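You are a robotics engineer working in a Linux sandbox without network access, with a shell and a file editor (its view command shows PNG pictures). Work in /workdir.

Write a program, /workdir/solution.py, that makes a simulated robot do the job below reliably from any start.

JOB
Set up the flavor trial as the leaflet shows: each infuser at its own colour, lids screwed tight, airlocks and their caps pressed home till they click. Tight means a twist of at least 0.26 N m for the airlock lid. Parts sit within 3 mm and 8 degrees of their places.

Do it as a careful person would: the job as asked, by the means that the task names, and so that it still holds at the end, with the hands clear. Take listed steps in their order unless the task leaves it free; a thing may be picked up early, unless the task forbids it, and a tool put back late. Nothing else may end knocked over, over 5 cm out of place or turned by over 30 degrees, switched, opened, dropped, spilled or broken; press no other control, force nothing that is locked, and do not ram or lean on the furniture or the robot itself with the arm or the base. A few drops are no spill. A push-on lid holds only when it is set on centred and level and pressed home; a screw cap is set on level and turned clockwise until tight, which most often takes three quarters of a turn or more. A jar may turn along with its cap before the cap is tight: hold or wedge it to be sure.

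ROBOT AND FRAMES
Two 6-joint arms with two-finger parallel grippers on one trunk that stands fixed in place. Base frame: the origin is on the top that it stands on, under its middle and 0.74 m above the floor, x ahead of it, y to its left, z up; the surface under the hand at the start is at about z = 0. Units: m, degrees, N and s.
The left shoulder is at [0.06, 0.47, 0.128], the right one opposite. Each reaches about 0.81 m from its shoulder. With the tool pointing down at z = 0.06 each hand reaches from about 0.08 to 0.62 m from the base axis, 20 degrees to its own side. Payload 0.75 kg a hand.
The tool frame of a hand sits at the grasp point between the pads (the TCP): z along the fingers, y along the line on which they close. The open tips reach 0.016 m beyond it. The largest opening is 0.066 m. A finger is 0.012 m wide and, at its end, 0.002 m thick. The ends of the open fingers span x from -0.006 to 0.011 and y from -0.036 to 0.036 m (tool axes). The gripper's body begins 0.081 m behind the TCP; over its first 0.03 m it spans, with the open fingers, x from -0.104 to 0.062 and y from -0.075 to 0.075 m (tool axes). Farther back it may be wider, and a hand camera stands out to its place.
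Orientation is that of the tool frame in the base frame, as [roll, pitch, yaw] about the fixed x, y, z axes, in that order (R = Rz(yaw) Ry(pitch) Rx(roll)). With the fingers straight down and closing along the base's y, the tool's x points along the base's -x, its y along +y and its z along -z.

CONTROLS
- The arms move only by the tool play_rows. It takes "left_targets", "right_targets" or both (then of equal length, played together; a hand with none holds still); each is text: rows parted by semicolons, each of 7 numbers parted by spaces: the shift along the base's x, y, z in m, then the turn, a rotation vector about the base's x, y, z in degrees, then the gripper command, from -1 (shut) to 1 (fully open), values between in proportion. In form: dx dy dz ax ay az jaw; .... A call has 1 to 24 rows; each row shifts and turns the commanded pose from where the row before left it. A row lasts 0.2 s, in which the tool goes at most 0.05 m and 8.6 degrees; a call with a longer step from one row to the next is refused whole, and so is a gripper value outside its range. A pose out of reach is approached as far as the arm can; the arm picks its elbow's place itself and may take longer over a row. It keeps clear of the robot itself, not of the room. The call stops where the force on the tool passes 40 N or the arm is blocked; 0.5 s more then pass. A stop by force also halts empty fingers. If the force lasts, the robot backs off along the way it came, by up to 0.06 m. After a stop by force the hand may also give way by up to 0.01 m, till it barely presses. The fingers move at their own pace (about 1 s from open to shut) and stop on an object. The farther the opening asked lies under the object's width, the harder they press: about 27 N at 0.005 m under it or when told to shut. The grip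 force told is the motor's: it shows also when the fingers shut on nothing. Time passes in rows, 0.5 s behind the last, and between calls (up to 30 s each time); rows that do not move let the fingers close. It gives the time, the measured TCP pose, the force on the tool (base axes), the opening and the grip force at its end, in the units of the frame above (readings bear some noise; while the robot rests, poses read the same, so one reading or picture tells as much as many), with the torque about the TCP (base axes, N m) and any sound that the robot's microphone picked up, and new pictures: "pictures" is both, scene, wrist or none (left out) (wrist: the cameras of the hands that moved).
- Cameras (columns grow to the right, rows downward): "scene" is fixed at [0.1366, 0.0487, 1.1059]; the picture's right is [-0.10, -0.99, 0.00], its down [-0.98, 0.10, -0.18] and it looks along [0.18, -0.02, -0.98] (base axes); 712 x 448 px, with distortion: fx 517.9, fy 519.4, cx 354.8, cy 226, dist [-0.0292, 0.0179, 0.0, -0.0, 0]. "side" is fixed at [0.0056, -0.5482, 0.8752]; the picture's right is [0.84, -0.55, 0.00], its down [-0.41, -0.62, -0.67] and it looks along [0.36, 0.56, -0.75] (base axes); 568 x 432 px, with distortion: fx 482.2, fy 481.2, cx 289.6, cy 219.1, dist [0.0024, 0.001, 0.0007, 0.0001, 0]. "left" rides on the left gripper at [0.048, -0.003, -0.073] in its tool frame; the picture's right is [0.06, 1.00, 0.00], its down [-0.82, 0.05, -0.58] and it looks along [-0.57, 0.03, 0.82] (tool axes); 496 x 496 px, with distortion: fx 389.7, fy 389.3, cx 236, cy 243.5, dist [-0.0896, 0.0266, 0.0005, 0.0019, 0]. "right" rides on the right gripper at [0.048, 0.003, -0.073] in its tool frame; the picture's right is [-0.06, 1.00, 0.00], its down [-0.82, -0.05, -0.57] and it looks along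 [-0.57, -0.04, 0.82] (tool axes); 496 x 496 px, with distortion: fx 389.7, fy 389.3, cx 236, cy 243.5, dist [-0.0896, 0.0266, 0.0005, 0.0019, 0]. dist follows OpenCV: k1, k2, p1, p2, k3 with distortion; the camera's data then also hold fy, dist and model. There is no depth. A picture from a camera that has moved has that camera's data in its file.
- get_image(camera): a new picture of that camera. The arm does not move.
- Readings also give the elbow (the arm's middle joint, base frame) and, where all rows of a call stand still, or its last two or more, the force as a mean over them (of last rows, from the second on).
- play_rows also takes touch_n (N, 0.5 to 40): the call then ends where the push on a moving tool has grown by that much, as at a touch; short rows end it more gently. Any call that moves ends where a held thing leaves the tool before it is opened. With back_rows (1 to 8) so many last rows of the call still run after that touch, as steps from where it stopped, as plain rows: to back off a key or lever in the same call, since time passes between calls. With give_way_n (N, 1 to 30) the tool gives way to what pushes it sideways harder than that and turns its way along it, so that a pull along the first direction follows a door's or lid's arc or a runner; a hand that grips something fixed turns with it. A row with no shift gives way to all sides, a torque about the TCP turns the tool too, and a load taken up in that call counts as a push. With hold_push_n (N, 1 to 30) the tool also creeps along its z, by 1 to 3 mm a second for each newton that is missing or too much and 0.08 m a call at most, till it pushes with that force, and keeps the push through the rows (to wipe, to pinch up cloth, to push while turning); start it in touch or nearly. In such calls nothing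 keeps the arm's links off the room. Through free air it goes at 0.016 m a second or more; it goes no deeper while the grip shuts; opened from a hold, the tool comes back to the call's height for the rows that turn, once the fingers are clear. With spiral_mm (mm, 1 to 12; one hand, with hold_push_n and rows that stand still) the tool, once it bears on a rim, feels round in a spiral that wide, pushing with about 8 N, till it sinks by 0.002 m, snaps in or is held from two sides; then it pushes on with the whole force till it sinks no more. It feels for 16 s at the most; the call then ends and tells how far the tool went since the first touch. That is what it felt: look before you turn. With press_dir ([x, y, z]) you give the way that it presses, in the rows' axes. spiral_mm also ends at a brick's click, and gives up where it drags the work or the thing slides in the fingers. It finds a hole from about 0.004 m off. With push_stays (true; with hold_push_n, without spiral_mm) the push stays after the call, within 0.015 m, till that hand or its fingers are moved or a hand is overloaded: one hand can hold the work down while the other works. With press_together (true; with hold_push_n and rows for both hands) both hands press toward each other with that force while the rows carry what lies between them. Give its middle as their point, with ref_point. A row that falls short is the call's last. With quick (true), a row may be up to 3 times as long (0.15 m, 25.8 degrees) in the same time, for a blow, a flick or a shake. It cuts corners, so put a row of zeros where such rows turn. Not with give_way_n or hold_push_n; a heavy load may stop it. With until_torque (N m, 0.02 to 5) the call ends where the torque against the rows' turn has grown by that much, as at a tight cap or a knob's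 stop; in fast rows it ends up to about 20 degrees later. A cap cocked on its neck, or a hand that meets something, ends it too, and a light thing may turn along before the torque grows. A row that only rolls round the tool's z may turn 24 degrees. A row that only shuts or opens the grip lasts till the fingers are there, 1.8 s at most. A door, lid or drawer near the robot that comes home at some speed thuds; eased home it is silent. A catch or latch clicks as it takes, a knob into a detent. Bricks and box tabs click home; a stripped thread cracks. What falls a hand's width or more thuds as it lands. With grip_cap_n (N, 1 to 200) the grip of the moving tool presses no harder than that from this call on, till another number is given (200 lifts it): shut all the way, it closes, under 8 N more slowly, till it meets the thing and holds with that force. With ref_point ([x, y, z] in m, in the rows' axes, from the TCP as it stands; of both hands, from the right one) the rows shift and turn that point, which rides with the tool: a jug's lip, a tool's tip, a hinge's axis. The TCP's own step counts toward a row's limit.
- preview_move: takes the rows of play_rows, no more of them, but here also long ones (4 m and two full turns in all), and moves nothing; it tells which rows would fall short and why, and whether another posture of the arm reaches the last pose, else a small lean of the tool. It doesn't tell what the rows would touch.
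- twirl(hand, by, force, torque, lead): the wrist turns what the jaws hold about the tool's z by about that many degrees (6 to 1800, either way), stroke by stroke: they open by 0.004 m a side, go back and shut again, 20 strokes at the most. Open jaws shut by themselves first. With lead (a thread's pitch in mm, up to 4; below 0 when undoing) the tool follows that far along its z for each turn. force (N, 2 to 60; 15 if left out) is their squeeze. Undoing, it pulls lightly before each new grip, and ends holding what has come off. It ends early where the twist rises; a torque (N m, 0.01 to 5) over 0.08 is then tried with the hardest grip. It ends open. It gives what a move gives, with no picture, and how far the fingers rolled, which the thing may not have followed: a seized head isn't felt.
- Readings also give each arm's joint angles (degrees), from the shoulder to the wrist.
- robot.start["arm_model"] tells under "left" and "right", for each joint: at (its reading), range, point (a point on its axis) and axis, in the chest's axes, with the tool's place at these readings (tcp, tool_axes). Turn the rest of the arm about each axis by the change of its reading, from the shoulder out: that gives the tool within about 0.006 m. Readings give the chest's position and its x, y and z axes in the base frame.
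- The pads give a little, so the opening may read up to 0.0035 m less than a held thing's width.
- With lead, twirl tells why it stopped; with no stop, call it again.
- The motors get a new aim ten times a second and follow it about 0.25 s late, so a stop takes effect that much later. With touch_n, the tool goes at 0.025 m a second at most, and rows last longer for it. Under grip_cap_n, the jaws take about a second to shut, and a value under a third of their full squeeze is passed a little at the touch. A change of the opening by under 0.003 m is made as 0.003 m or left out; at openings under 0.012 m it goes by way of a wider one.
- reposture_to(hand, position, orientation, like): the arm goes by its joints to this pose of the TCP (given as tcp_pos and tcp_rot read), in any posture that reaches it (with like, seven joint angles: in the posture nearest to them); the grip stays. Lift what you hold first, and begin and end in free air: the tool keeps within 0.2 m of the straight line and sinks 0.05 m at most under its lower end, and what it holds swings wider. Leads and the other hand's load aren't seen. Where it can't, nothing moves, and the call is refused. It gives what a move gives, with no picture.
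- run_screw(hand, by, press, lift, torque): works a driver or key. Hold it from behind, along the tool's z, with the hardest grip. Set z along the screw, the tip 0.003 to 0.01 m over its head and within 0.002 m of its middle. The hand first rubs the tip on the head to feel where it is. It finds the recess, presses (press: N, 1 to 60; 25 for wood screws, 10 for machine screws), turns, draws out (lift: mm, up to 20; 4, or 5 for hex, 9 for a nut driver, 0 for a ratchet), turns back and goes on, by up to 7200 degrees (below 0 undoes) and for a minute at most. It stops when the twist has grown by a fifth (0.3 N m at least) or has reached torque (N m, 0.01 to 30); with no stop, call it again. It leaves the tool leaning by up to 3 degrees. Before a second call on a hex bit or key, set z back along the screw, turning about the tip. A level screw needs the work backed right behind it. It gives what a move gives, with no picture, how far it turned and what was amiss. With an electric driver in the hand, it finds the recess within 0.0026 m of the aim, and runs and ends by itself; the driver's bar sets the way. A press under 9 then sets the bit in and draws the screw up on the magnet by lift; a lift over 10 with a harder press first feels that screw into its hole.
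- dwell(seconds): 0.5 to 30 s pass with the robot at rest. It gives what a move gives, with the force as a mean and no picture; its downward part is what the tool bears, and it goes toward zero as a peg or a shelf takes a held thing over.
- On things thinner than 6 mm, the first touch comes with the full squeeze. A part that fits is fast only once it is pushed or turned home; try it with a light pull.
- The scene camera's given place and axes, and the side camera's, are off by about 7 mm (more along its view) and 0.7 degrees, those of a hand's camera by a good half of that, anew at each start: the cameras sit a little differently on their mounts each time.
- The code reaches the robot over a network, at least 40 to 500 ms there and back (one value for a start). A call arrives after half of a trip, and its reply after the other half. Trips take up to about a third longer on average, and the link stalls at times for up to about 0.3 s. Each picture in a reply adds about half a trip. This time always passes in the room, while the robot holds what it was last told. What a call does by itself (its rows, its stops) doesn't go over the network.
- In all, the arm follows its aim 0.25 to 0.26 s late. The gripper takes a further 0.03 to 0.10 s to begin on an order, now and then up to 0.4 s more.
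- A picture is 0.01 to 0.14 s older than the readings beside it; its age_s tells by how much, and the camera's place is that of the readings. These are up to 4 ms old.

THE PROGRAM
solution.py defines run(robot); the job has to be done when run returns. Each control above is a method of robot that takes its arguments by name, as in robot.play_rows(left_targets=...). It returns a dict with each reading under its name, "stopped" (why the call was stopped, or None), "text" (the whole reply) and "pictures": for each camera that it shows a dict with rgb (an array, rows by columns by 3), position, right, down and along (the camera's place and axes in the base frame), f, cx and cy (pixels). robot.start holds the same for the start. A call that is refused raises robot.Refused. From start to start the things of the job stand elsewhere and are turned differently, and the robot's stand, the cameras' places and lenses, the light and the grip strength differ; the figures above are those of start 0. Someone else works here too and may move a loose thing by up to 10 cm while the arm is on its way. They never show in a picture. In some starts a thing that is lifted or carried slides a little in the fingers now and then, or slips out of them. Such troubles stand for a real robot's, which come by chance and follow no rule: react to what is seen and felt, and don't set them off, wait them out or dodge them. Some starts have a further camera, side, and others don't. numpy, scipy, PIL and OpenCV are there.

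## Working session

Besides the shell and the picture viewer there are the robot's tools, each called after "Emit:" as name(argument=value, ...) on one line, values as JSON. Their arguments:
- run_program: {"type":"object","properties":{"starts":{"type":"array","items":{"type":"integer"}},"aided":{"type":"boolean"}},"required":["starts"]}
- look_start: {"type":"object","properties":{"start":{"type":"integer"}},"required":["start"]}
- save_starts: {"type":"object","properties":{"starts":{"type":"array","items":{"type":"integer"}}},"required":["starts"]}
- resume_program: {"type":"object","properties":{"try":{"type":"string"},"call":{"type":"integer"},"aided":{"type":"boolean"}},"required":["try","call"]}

Start 0 reads:
t: 0.0
left_tcp_pos: [0.3032, 0.3984, 0.3022]
left_tcp_rot: [179.7, -0.9, 180.0]
left_ft_force: [0.9, 0.0, -0.3]
left_moment: [0.04, 0.0, 0.02]
left_grip_width: 0.0659
left_gripper_force: 0.1
left_joint angles: [16.4, -17.8, 0.0, 94.2, 0.0, 104.5, 16.4]
left_elbow: [0.027, 0.4799, 0.4322]
right_tcp_pos: [0.3946, -0.4697, 0.202]
right_tcp_rot: [179.9, -1.1, 179.7]
right_ft_force: [0.7, 0.4, -0.9]
right_moment: [-0.03, 0.03, 0.01]
right_grip_width: 0.0659
right_gripper_force: 0.0
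right_joint angles: [0.0, -3.7, 0.0, 99.4, 0.1, 85.5, 0.2]
right_elbow: [0.1002, -0.4701, 0.4311]
chest position: [0.0001, 0.0001, 0.1281]
chest axes: [[1.0, 0.0, 0.0], [0.0, 1.0, 0.0], [0.0, 0.0, 1.0]]
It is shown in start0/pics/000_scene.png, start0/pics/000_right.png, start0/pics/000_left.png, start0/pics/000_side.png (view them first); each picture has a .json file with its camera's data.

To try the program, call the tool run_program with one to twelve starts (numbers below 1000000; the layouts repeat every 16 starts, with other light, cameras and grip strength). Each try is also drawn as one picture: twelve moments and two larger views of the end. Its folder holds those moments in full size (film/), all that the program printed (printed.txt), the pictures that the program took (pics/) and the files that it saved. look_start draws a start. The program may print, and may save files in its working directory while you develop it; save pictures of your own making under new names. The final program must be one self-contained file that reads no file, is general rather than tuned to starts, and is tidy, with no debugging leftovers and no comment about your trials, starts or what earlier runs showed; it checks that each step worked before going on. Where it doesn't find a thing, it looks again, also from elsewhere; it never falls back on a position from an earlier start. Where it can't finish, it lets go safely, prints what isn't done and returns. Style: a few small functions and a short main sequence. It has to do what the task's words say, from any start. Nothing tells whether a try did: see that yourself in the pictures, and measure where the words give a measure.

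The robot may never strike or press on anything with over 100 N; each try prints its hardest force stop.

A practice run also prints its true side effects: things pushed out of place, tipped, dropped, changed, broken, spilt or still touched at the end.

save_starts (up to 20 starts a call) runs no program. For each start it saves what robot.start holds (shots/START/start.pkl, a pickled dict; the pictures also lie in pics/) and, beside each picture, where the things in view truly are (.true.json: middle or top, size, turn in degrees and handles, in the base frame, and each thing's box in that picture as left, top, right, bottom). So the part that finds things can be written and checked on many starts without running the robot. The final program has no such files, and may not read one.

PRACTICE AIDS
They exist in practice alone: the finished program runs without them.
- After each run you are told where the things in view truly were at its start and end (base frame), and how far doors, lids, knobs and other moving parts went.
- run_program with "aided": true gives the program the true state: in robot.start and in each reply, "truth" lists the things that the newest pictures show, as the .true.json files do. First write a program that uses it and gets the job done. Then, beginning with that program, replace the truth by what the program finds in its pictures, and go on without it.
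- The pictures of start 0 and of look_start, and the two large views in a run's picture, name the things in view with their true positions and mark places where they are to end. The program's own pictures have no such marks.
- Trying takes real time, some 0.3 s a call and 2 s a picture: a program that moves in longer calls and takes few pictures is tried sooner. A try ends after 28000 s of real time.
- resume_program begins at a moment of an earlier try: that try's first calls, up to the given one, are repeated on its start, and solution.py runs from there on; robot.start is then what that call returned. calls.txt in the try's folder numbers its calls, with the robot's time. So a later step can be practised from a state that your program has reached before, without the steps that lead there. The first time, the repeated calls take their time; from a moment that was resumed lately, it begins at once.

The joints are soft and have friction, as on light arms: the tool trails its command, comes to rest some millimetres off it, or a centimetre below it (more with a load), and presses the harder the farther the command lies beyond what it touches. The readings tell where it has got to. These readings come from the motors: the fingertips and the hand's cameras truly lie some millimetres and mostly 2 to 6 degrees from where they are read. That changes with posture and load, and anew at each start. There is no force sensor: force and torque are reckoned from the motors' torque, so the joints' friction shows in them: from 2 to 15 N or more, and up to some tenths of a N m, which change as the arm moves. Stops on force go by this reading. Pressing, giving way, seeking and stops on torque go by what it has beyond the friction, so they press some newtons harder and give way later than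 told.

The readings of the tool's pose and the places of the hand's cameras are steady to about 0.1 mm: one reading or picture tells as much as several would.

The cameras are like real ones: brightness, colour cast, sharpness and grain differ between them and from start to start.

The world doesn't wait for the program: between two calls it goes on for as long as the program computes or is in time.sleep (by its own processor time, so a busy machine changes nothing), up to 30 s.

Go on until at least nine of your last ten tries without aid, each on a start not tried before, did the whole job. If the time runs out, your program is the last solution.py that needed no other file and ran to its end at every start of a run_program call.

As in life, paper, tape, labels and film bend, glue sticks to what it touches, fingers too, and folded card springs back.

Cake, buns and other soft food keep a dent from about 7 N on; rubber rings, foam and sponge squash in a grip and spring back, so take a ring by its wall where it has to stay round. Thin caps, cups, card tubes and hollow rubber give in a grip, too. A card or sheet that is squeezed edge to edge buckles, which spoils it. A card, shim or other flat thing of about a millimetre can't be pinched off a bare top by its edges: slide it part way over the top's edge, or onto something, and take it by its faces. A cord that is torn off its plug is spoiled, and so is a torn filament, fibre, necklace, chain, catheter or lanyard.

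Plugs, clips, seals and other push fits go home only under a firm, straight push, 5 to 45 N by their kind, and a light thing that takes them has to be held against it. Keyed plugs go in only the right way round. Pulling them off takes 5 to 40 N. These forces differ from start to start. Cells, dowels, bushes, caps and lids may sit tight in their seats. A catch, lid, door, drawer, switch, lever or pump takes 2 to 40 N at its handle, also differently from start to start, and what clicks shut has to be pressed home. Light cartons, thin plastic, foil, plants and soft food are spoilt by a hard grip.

```bash
cd /workdir; ls -laR . | head -50; cat start0/pics/*.json; nproc; python3 -V; pip list 2>/dev/null
```

```text
.:
total 16
drwxr-xr-x  4 agent agent 4096 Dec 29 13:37 .
drwxr-xr-x 22 root  root  4096 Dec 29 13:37 ..
drwxr-xr-x  2 agent agent 4096 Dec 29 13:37 pics
drwxr-xr-x  3 agent agent 4096 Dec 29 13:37 start0

./pics:
total 8
drwxr-xr-x 2 agent agent 4096 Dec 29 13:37 .
drwxr-xr-x 4 agent agent 4096 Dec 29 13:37 ..

./start0:
total 12
drwxr-xr-x 3 agent agent 4096 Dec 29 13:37 .
drwxr-xr-x 4 agent agent 4096 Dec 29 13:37 ..
drwxr-xr-x 2 agent agent 4096 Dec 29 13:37 pics

./start0/pics:
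total 1456
drwxr-xr-x 2 agent agent   4096 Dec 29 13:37 .
drwxr-xr-x 3 agent agent   4096 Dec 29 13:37 ..
-rw-r--r-- 1 agent agent    274 Jan  1  1970 000_left.json
-rw-r--r-- 1 agent agent 312451 Jan  1  1970 000_left.png
-rw-r--r-- 1 agent agent    278 Jan  1  1970 000_right.json
-rw-r--r-- 1 agent agent 300975 Jan  1  1970 000_right.png
-rw-r--r-- 1 agent agent    272 Jan  1  1970 000_scene.json
-rw-r--r-- 1 agent agent 461515 Jan  1  1970 000_scene.png
-rw-r--r-- 1 agent agent    275 Jan  1  1970 000_side.json
-rw-r--r-- 1 agent agent 383734 Jan  1  1970 000_side.png
{"position": [0.257, 0.3947, 0.3762], "right": [-0.0596, 0.9982, 0.0059], "down": [0.826, 0.0459, 0.5618], "along": [0.5605, 0.0385, -0.8273], "f": 389.7, "cx": 236.0, "cy": 243.5, "fy": 389.3, "dist": [-0.0896, 0.0266, 0.0005, 0.0019, 0], "model": "radial", "age_s": 0.025}{"position": [0.3492, -0.4672, 0.2773], "right": [0.0658, 0.9979, 0.0002], "down": [0.8278, -0.0547, 0.5583], "along": [0.5571, -0.0365, -0.8296], "f": 389.7, "cx": 236.0, "cy": 243.5, "fy": 389.3, "dist": [-0.0896, 0.0266, 0.0005, 0.0019, 0], "model": "radial", "age_s": 0.037}{"position": [0.1366, 0.0487, 1.1059], "right": [-0.1021, -0.9948, 0.0], "down": [-0.9785, 0.1004, -0.1803], "along": [0.1794, -0.0184, -0.9836], "f": 517.9, "cx": 354.8, "cy": 226.0, "fy": 519.4, "dist": [-0.0292, 0.0179, 0.0, -0.0, 0], "model": "radial", "age_s": 0.039}{"position": [0.0056, -0.5482, 0.8752], "right": [0.8373, -0.5468, 0.0], "down": [-0.4078, -0.6245, -0.6661], "along": [0.3642, 0.5577, -0.7459], "f": 482.2, "cx": 289.6, "cy": 219.1, "fy": 481.2, "dist": [0.0024, 0.001, 0.0007, 0.0001, 0], "model": "radial", "age_s": 0.023}2
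Python 3.13.15
```

View /workdir/start0/pics/000_scene.png

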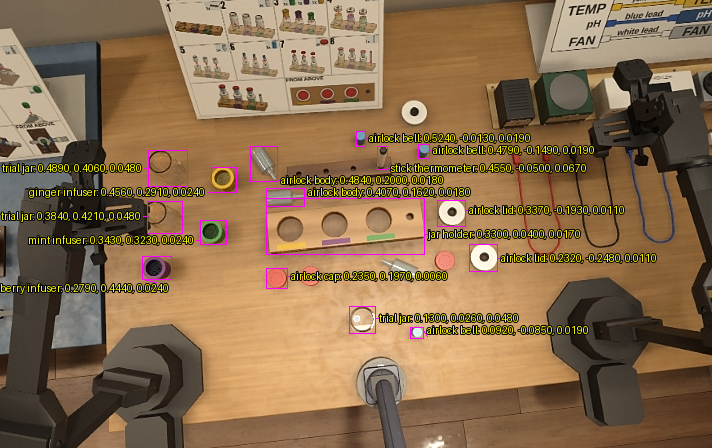

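View /workdir/start0/pics/000_right.png

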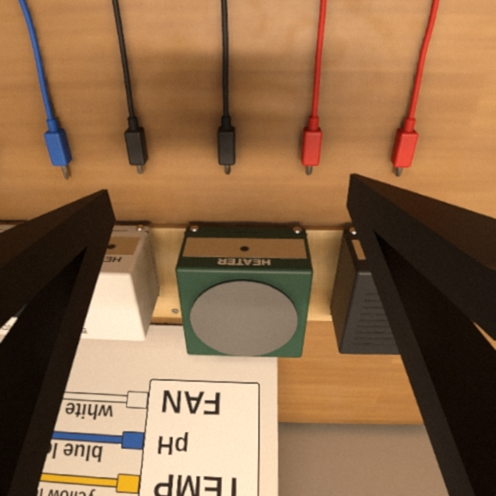

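View /workdir/start0/pics/000_left.png

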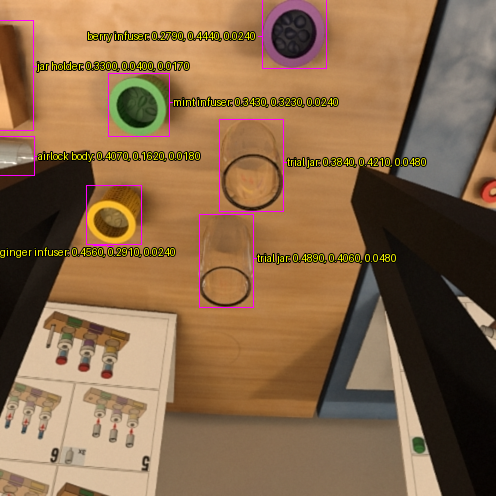

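View /workdir/start0/pics/000_side.png

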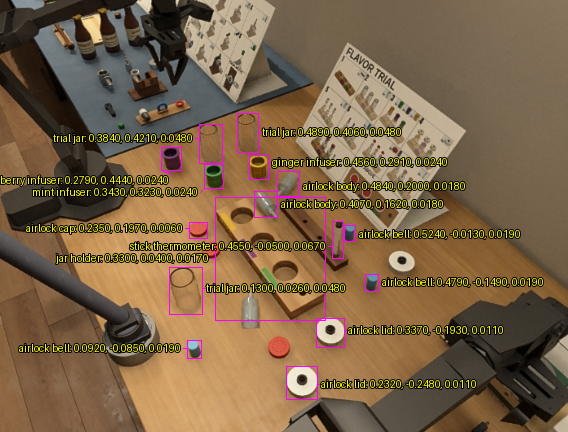

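Emit:
save_starts(starts=[0,1,2,3,4,5,6,7,8,9,10,11,12,13,14,15])

```text
shots/0: start.pkl, pics/000_scene.true.json, pics/000_right.true.json, pics/000_left.true.json, pics/000_side.true.json
shots/1: start.pkl, pics/000_scene.true.json, pics/000_right.true.json, pics/000_left.true.json, pics/000_side.true.json
shots/2: start.pkl, pics/000_scene.true.json, pics/000_right.true.json, pics/000_left.true.json, pics/000_side.true.json
shots/3: start.pkl, pics/000_scene.true.json, pics/000_right.true.json, pics/000_left.true.json, pics/000_side.true.json
shots/4: start.pkl, pics/000_scene.true.json, pics/000_right.true.json, pics/000_left.true.json, pics/000_side.true.json
shots/5: start.pkl, pics/000_scene.true.json, pics/000_right.true.json, pics/000_left.true.json, pics/000_side.true.json
shots/6: start.pkl, pics/000_scene.true.json, pics/000_right.true.json, pics/000_left.true.json, pics/000_side.true.json
shots/7: start.pkl, pics/000_scene.true.json, pics/000_right.true.json, pics/000_left.true.json, pics/000_side.true.json
shots/8: start.pkl, pics/000_scene.true.json, pics/000_right.true.json, pics/000_left.true.json, pics/000_side.true.json
shots/9: start.pkl, pics/000_scene.true.json, pics/000_right.true.json, pics/000_left.true.json, pics/000_side.true.json
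shots/10: start.pkl, pics/000_scene.true.json, pics/000_right.true.json, pics/000_left.true.json, pics/000_side.true.json
shots/11: start.pkl, pics/000_scene.true.json, pics/000_right.true.json, pics/000_left.true.json, pics/000_side.true.json
shots/12: start.pkl, pics/000_scene.true.json, pics/000_right.true.json, pics/000_left.true.json, pics/000_side.true.json
shots/13: start.pkl, pics/000_scene.true.json, pics/000_right.true.json, pics/000_left.true.json, pics/000_side.true.json
shots/14: start.pkl, pics/000_scene.true.json, pics/000_right.true.json, pics/000_left.true.json, pics/000_side.true.json
shots/15: start.pkl, pics/000_scene.true.json, pics/000_right.true.json, pics/000_left.true.json, pics/000_side.true.json
```

Emit:
look_start(start=1)

```text
t: 0.0
left_tcp_pos: [0.3112, 0.2801, 0.2748]
left_tcp_rot: [179.3, -0.9, 179.9]
left_ft_force: [-0.7, 0.0, -0.1]
left_moment: [-0.04, -0.01, 0.03]
left_grip_width: 0.066
left_gripper_force: 0.0
left_joint angles: [37.1, -7.1, 0.0, 89.2, 0.0, 99.1, 36.9]
left_elbow: [0.0769, 0.4569, 0.433]
right_tcp_pos: [0.2865, -0.0278, 0.2613]
right_tcp_rot: [-178.9, -0.7, -179.5]
right_ft_force: [-0.2, 2.8, 1.2]
right_moment: [-0.08, 0.02, -0.02]
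right_grip_width: 0.066
right_gripper_force: 0.1
right_joint angles: [62.8, 38.5, 0.0, 24.8, 0.1, 118.0, 62.3]
right_elbow: [0.167, -0.263, 0.326]
chest position: [-0.0001, -0.0, 0.128]
chest axes: [[1.0, 0.0, 0.0], [0.0, 1.0, 0.0], [0.0, 0.0, 1.0]]
pictures: runs/002_start1/pics/000_scene.png, runs/002_start1/pics/000_right.png, runs/002_start1/pics/000_left.png, runs/002_start1/pics/000_side.png
```

```bash
cd /workdir; cat shots/0/pics/000_scene.true.json; echo; python3 -c "
import pickle
d=pickle.load(open('shots/0/start.pkl','rb'))
for k,v in d.items():
    if k=='pictures':
        for c,p in v.items(): print(c,{a:(b if a!='rgb' else b.shape) for a,b in p.items()})
    else: print(k,':',v)
"; python3 -c "
import numpy,scipy,cv2,PIL;print(numpy.__version__,scipy.__version__,cv2.__version__,PIL.__version__)"; python3 -c "import torch" ; python3 -c "import sklearn"; python3 -c "import matplotlib"; which gcc g++ cc; free -g
```

```text
{"time_s": 0.0, "things": [{"name": "jar holder", "centre": [0.33, 0.04, 0.017], "size": [0.33, 0.084, 0.034], "yaw": -90.0, "tilt": 0, "foot_top_z": [0.0, 0.034], "box": [266, 198, 424, 254]}, {"name": "trial jar", "centre": [0.13, 0.026, 0.048], "size": [0.053, 0.053, 0.095], "yaw": -160.0, "tilt": 0, "foot_top_z": [0.0, 0.095], "box": [349, 306, 375, 333]}, {"name": "ginger infuser", "centre": [0.456, 0.291, 0.024], "size": [0.048, 0.046, 0.047], "yaw": 6.0, "tilt": 0, "foot_top_z": [0.0, 0.047], "box": [211, 167, 236, 192]}, {"name": "airlock bell", "centre": [0.479, -0.149, 0.019], "size": [0.021, 0.021, 0.037], "yaw": 88.0, "tilt": 0, "foot_top_z": [0.0, 0.037], "box": [418, 144, 429, 158]}, {"name": "trial jar", "centre": [0.384, 0.421, 0.048], "size": [0.053, 0.053, 0.095], "yaw": -169.0, "tilt": 0, "foot_top_z": [0.0, 0.095],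 "box": [147, 201, 182, 233]}, {"name": "berry infuser", "centre": [0.279, 0.444, 0.024], "size": [0.048, 0.046, 0.047], "yaw": 23.0, "tilt": 0, "foot_top_z": [0.0, 0.047], "box": [142, 256, 171, 279]}, {"name": "airlock bell", "centre": [0.524, -0.013, 0.019], "size": [0.021, 0.021, 0.037], "yaw": 76.0, "tilt": 0, "foot_top_z": [0.0, 0.037], "box": [356, 131, 365, 146]}, {"name": "trial jar", "centre": [0.489, 0.406, 0.048], "size": [0.053, 0.053, 0.095], "yaw": -41.0, "tilt": 0, "foot_top_z": [0.0, 0.095], "box": [148, 150, 187, 186]}, {"name": "mint infuser", "centre": [0.343, 0.323, 0.024], "size": [0.048, 0.046, 0.047], "yaw": -74.0, "tilt": 0, "foot_top_z": [0.0, 0.047], "box": [200, 220, 226, 244]}, {"name": "airlock bell", "centre": [0.092, -0.085, 0.019], "size": [0.021, 0.021, 0.037], "yaw": 157.0, "tilt": 0, "foot_top_z": [0.0, 0.037], "box": [410, 327, 423, 338]}, {"name": "stick thermometer", "centre": [0.455, -0.05, 0.067], "size": [0.014, 0.014, 0.128], "yaw": -90.0, "tilt": 0, "foot_top_z": [0.003, 0.131], "box": [377, 146, 387, 169]}, {"name": "airlock lid", "centre": [0.232, -0.248, 0.011], "size": [0.057, 0.057, 0.022], "yaw": 132.0, "tilt": 0, "foot_top_z": [0.0, 0.022], "box": [469, 244, 497, 271]}, {"name": "airlock body", "centre": [0.407, 0.162, 0.018], "size": [0.036, 0.036, 0.078], "yaw": -157.0, "tilt": 90, "foot_top_z": [0.0, 0.036], "box": [266, 188, 304, 206]}, {"name": "airlock cap", "centre": [0.235, 0.197, 0.006], "size": [0.042, 0.042, 0.012], "yaw": 169.0, "tilt": 0, "foot_top_z": [0.0, 0.012], "box": [266, 268, 287, 288]}, {"name": "airlock lid", "centre": [0.337, -0.193, 0.011], "size": [0.057, 0.057, 0.022], "yaw": -29.0, "tilt": 0, "foot_top_z": [0.0, 0.022], "box": [437, 200, 465, 226]}, {"name": "airlock body", "centre": [0.484, 0.2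, 0.018], "size": [0.036, 0.036, 0.078], "yaw": 142.0, "tilt": 90, "foot_top_z": [0.0, 0.036], "box": [250, 146, 277, 181]}]}
stopped : None
text : t: 0.0
left_tcp_pos: [0.3032, 0.3984, 0.3022]
left_tcp_rot: [179.7, -0.9, 180.0]
left_ft_force: [0.9, 0.0, -0.3]
left_moment: [0.04, 0.0, 0.02]
left_grip_width: 0.0659
left_gripper_force: 0.1
left_joint angles: [16.4, -17.8, 0.0, 94.2, 0.0, 104.5, 16.4]
left_elbow: [0.027, 0.4799, 0.4322]
right_tcp_pos: [0.3946, -0.4697, 0.202]
right_tcp_rot: [179.9, -1.1, 179.7]
right_ft_force: [0.7, 0.4, -0.9]
right_moment: [-0.03, 0.03, 0.01]
right_grip_width: 0.0659
right_gripper_force: 0.0
right_joint angles: [0.0, -3.7, 0.0, 99.4, 0.1, 85.5, 0.2]
right_elbow: [0.1002, -0.4701, 0.4311]
chest position: [0.0001, 0.0001, 0.1281]
chest axes: [[1.0, 0.0, 0.0], [0.0, 1.0, 0.0], [0.0, 0.0, 1.0]]
t : 0.0
left_tcp_pos : [0.3032, 0.3984, 0.3022]
left_tcp_rot : [179.7, -0.9, 180.0]
left_ft_force : [0.9, 0.0, -0.3]
left_moment : [0.04, 0.0, 0.02]
left_grip_width : 0.0659
left_gripper_force : 0.1
left_joint angles : [16.4, -17.8, 0.0, 94.2, 0.0, 104.5, 16.4]
left_elbow : [0.027, 0.4799, 0.4322]
right_tcp_pos : [0.3946, -0.4697, 0.202]
right_tcp_rot : [179.9, -1.1, 179.7]
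right_ft_force : [0.7, 0.4, -0.9]
right_moment : [-0.03, 0.03, 0.01]
right_grip_width : 0.0659
right_gripper_force : 0.0
right_joint angles : [0.0, -3.7, 0.0, 99.4, 0.1, 85.5, 0.2]
right_elbow : [0.1002, -0.4701, 0.4311]
chest position : [0.0001, 0.0001, 0.1281]
chest axes : [[1.0, 0.0, 0.0], [0.0, 1.0, 0.0], [0.0, 0.0, 1.0]]
scene {'position': array([0.1366, 0.0487, 1.1059]), 'right': array([-0.1021, -0.9948,  0.    ]), 'down': array([-0.9785,  0.1004, -0.1803]), 'along': array([ 0.1794, -0.0184, -0.9836]), 'f': 517.9, 'cx': 354.8, 'cy': 226.0, 'fy': 519.4, 'dist': array([-0.0292,  0.0179,  0.    , -0.    ,  0.    ]), 'model': 'radial', 'age_s': 0.039, 'rgb': (448, 712, 3)}
right {'position': array([ 0.3492, -0.4672,  0.2773]), 'right': array([6.580e-02, 9.979e-01, 2.000e-04]), 'down': array([ 0.8278, -0.0547,  0.5583]), 'along': array([ 0.5571, -0.0365, -0.8296]), 'f': 389.7, 'cx': 236.0, 'cy': 243.5, 'fy': 389.3, 'dist': array([-0.0896,  0.0266,  0.0005,  0.0019,  0.    ]), 'model': 'radial', 'age_s': 0.037, 'rgb': (496, 496, 3)}
left {'position': array([0.257 , 0.3947, 0.3762]), 'right': array([-0.0596,  0.9982,  0.0059]), 'down': array([0.826 , 0.0459, 0.5618]), 'along': array([ 0.5605,  0.0385, -0.8273]), 'f': 389.7, 'cx': 236.0, 'cy': 243.5, 'fy': 389.3, 'dist': array([-0.0896,  0.0266,  0.0005,  0.0019,  0.    ]), 'model': 'radial', 'age_s': 0.025, 'rgb': (496, 496, 3)}
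side {'position': array([ 0.0056, -0.5482,  0.8752]), 'right': array([ 0.8373, -0.5468,  0.    ]), 'down': array([-0.4078, -0.6245, -0.6661]), 'along': array([ 0.3642,  0.5577, -0.7459]), 'f': 482.2, 'cx': 289.6, 'cy': 219.1, 'fy': 481.2, 'dist': array([0.0024, 0.001 , 0.0007, 0.0001, 0.    ]), 'model': 'radial', 'age_s': 0.023, 'rgb': (432, 568, 3)}
arm_model : {'left': {'at': [16.4, -17.75, 0.0, 94.25, 0.01, 104.48, 16.38], 'range': [[-175.0, 175.0], [-104.0, 70.0], [0.0, 0.0], [2.0, 178.0], [-175.0, 175.0], [-105.0, 126.0], [-175.0, 175.0]], 'point': [[0.06, 0.47, -0.048], [0.06, 0.47, 0.0], [0.06, 0.47, 0.0], [0.0267, 0.4798, 0.3039], [0.2132, 0.4249, 0.3506], [0.3065, 0.3975, 0.374], [0.3048, 0.3979, 0.2692]], 'axis': [[0.0, 0.0, -1.0], [0.2823, 0.9593, 0.0], [0.0, 0.0, 0.0], [0.2823, 0.9593, 0.0], [-0.9328, 0.2745, -0.2335], [0.2824, 0.9593, -0.0001], [0.0163, -0.0047, 0.9999]], 'slides': [False, False, False, False, False, False, False], 'tcp': [0.3033, 0.3984, 0.1742], 'tool_axes': [[-0.9999, -0.0004, 0.0156], [-0.0003, 1.0, 0.0047], [-0.0156, 0.0047, -0.9999]]}, 'right': {'at': [-0.02, -3.73, 0.0, 99.38, 0.07, 85.52, 0.25], 'range': [[-175.0, 175.0], [-104.0, 70.0], [0.0, 0.0], [2.0, 178.0], [-175.0, 175.0], [-105.0, 126.0], [-175.0, 175.0]], 'point': [[0.06, -0.47, -0.048], [0.06, -0.47, 0.0], [0.06, -0.47, 0.0], [0.0999, -0.47, 0.3033], [0.299, -0.4701, 0.2836], [0.3985, -0.4701, 0.2737], [0.3963, -0.47, 0.169]], 'axis': [[0.0, 0.0, 1.0], [0.0003, 1.0, 0.0], [0.0, 0.0, 0.0], [0.0003, 1.0, 0.0], [0.9951, -0.0003, -0.0985], [0.0004, 1.0, 0.0012], [-0.0204, 0.0012, -0.9998]], 'slides': [False, False, False, False, False, False, False], 'tcp': [0.3945, -0.4698, 0.074], 'tool_axes': [[-0.9998, 0.0055, 0.0196], [0.0055, 1.0, 0.0011], [-0.0196, 0.0012, -0.9998]]}}
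2.3.5 1.16.1 4.12.0 12.3.0
               total        used        free      shared  buff/cache   available
Mem:               3           0           3           0           0           3
Swap:              0           0           0Traceback (most recent call last):
  File "<string>", line 1, in <module>
    import torch
ModuleNotFoundError: No module named 'torch'
Traceback (most recent call last):
  File "<string>", line 1, in <module>
    import sklearn
ModuleNotFoundError: No module named 'sklearn'
Traceback (most recent call last):
  File "<string>", line 1, in <module>
    import matplotlib
ModuleNotFoundError: No module named 'matplotlib'
which: no gcc in (/usr/local/sbin:/usr/local/bin:/usr/sbin:/usr/bin:/sbin:/bin)
which: no g++ in (/usr/local/sbin:/usr/local/bin:/usr/sbin:/usr/bin:/sbin:/bin)
which: no cc in (/usr/local/sbin:/usr/local/bin:/usr/sbin:/usr/bin:/sbin:/bin)
```

View /workdir/shots/0/pics/000_scene.png

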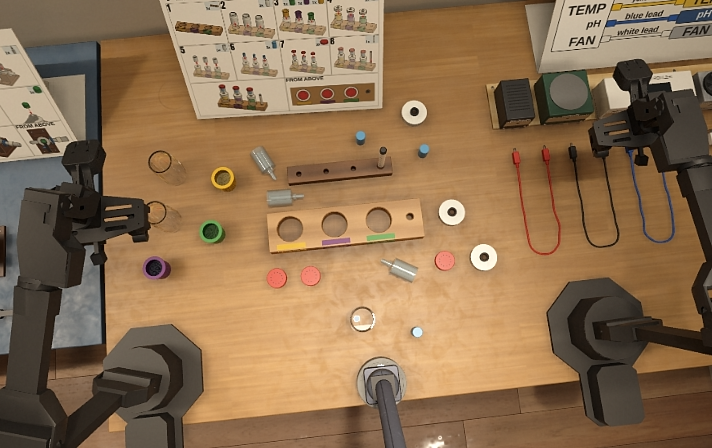

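View /workdir/runs/002_start1/pics/000_scene.png

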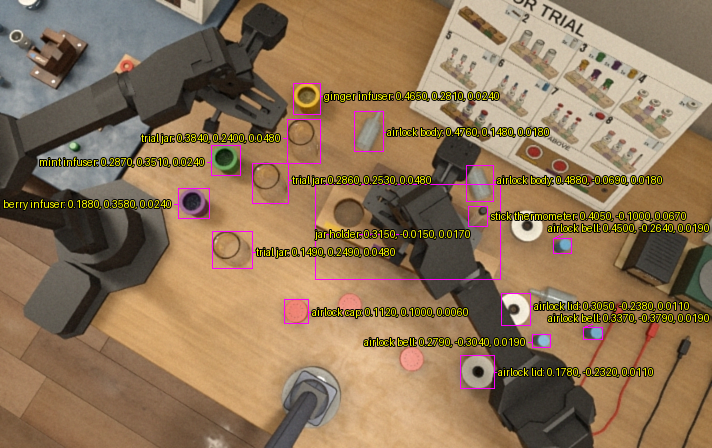

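```bash
cd /workdir; mkdir -p v; cat > mont.py <<'E'
import cv2,numpy as np,sys
def mont(files,out,cols=2,scale=1.0,labels=None):
    ims=[cv2.imread(f) if isinstance(f,str) else f for f in files]
    ims=[cv2.resize(i,None,fx=scale,fy=scale,interpolation=cv2.INTER_CUBIC if scale>1 else cv2.INTER_AREA) for i in ims]
    h=max(i.shape[0] for i in ims);w=max(i.shape[1] for i in ims)
    rows=(len(ims)+cols-1)//cols
    M=np.zeros((rows*h,cols*w,3),np.uint8)
    for k,i in enumerate(ims):
        r,c=divmod(k,cols)
        i=i.copy()
        if labels: cv2.putText(i,str(labels[k]),(4,14),0,0.45,(0,255,255),1)
        M[r*h:r*h+i.shape[0],c*w:c*w+i.shape[1]]=i
    cv2.imwrite(out,M)
E
python3 -c "
from mont import *
for j in range(2):
    r=range(j*8,j*8+8)
    mont([f'shots/{i}/pics/000_scene.png' for i in r],f'v/sc{j}.png',2,1.0,list(r))
import pickle,json
for i in range(16):
    d=pickle.load(open(f'shots/{i}/start.pkl','rb'))
    print(i,[k for k in ('scene','side','left','right') if k in d],d['scene']['position'],d['scene']['along'],d['scene']['f'],d['scene']['rgb'].shape,d['left']['rgb'].shape,d['left']['f'],d['left_tcp_pos'],d['right_tcp_pos'], d['arm_model']['left']['point'][1],d['chest position'])
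"
```

```text
Traceback (most recent call last):
  File "<string>", line 9, in <module>
    print(i,[k for k in ('scene','side','left','right') if k in d],d['scene']['position'],d['scene']['along'],d['scene']['f'],d['scene']['rgb'].shape,d['left']['rgb'].shape,d['left']['f'],d['left_tcp_pos'],d['right_tcp_pos'], d['arm_model']['left']['point'][1],d['chest position'])
                                                                   ~^^^^^^^^^
KeyError: 'scene'
```

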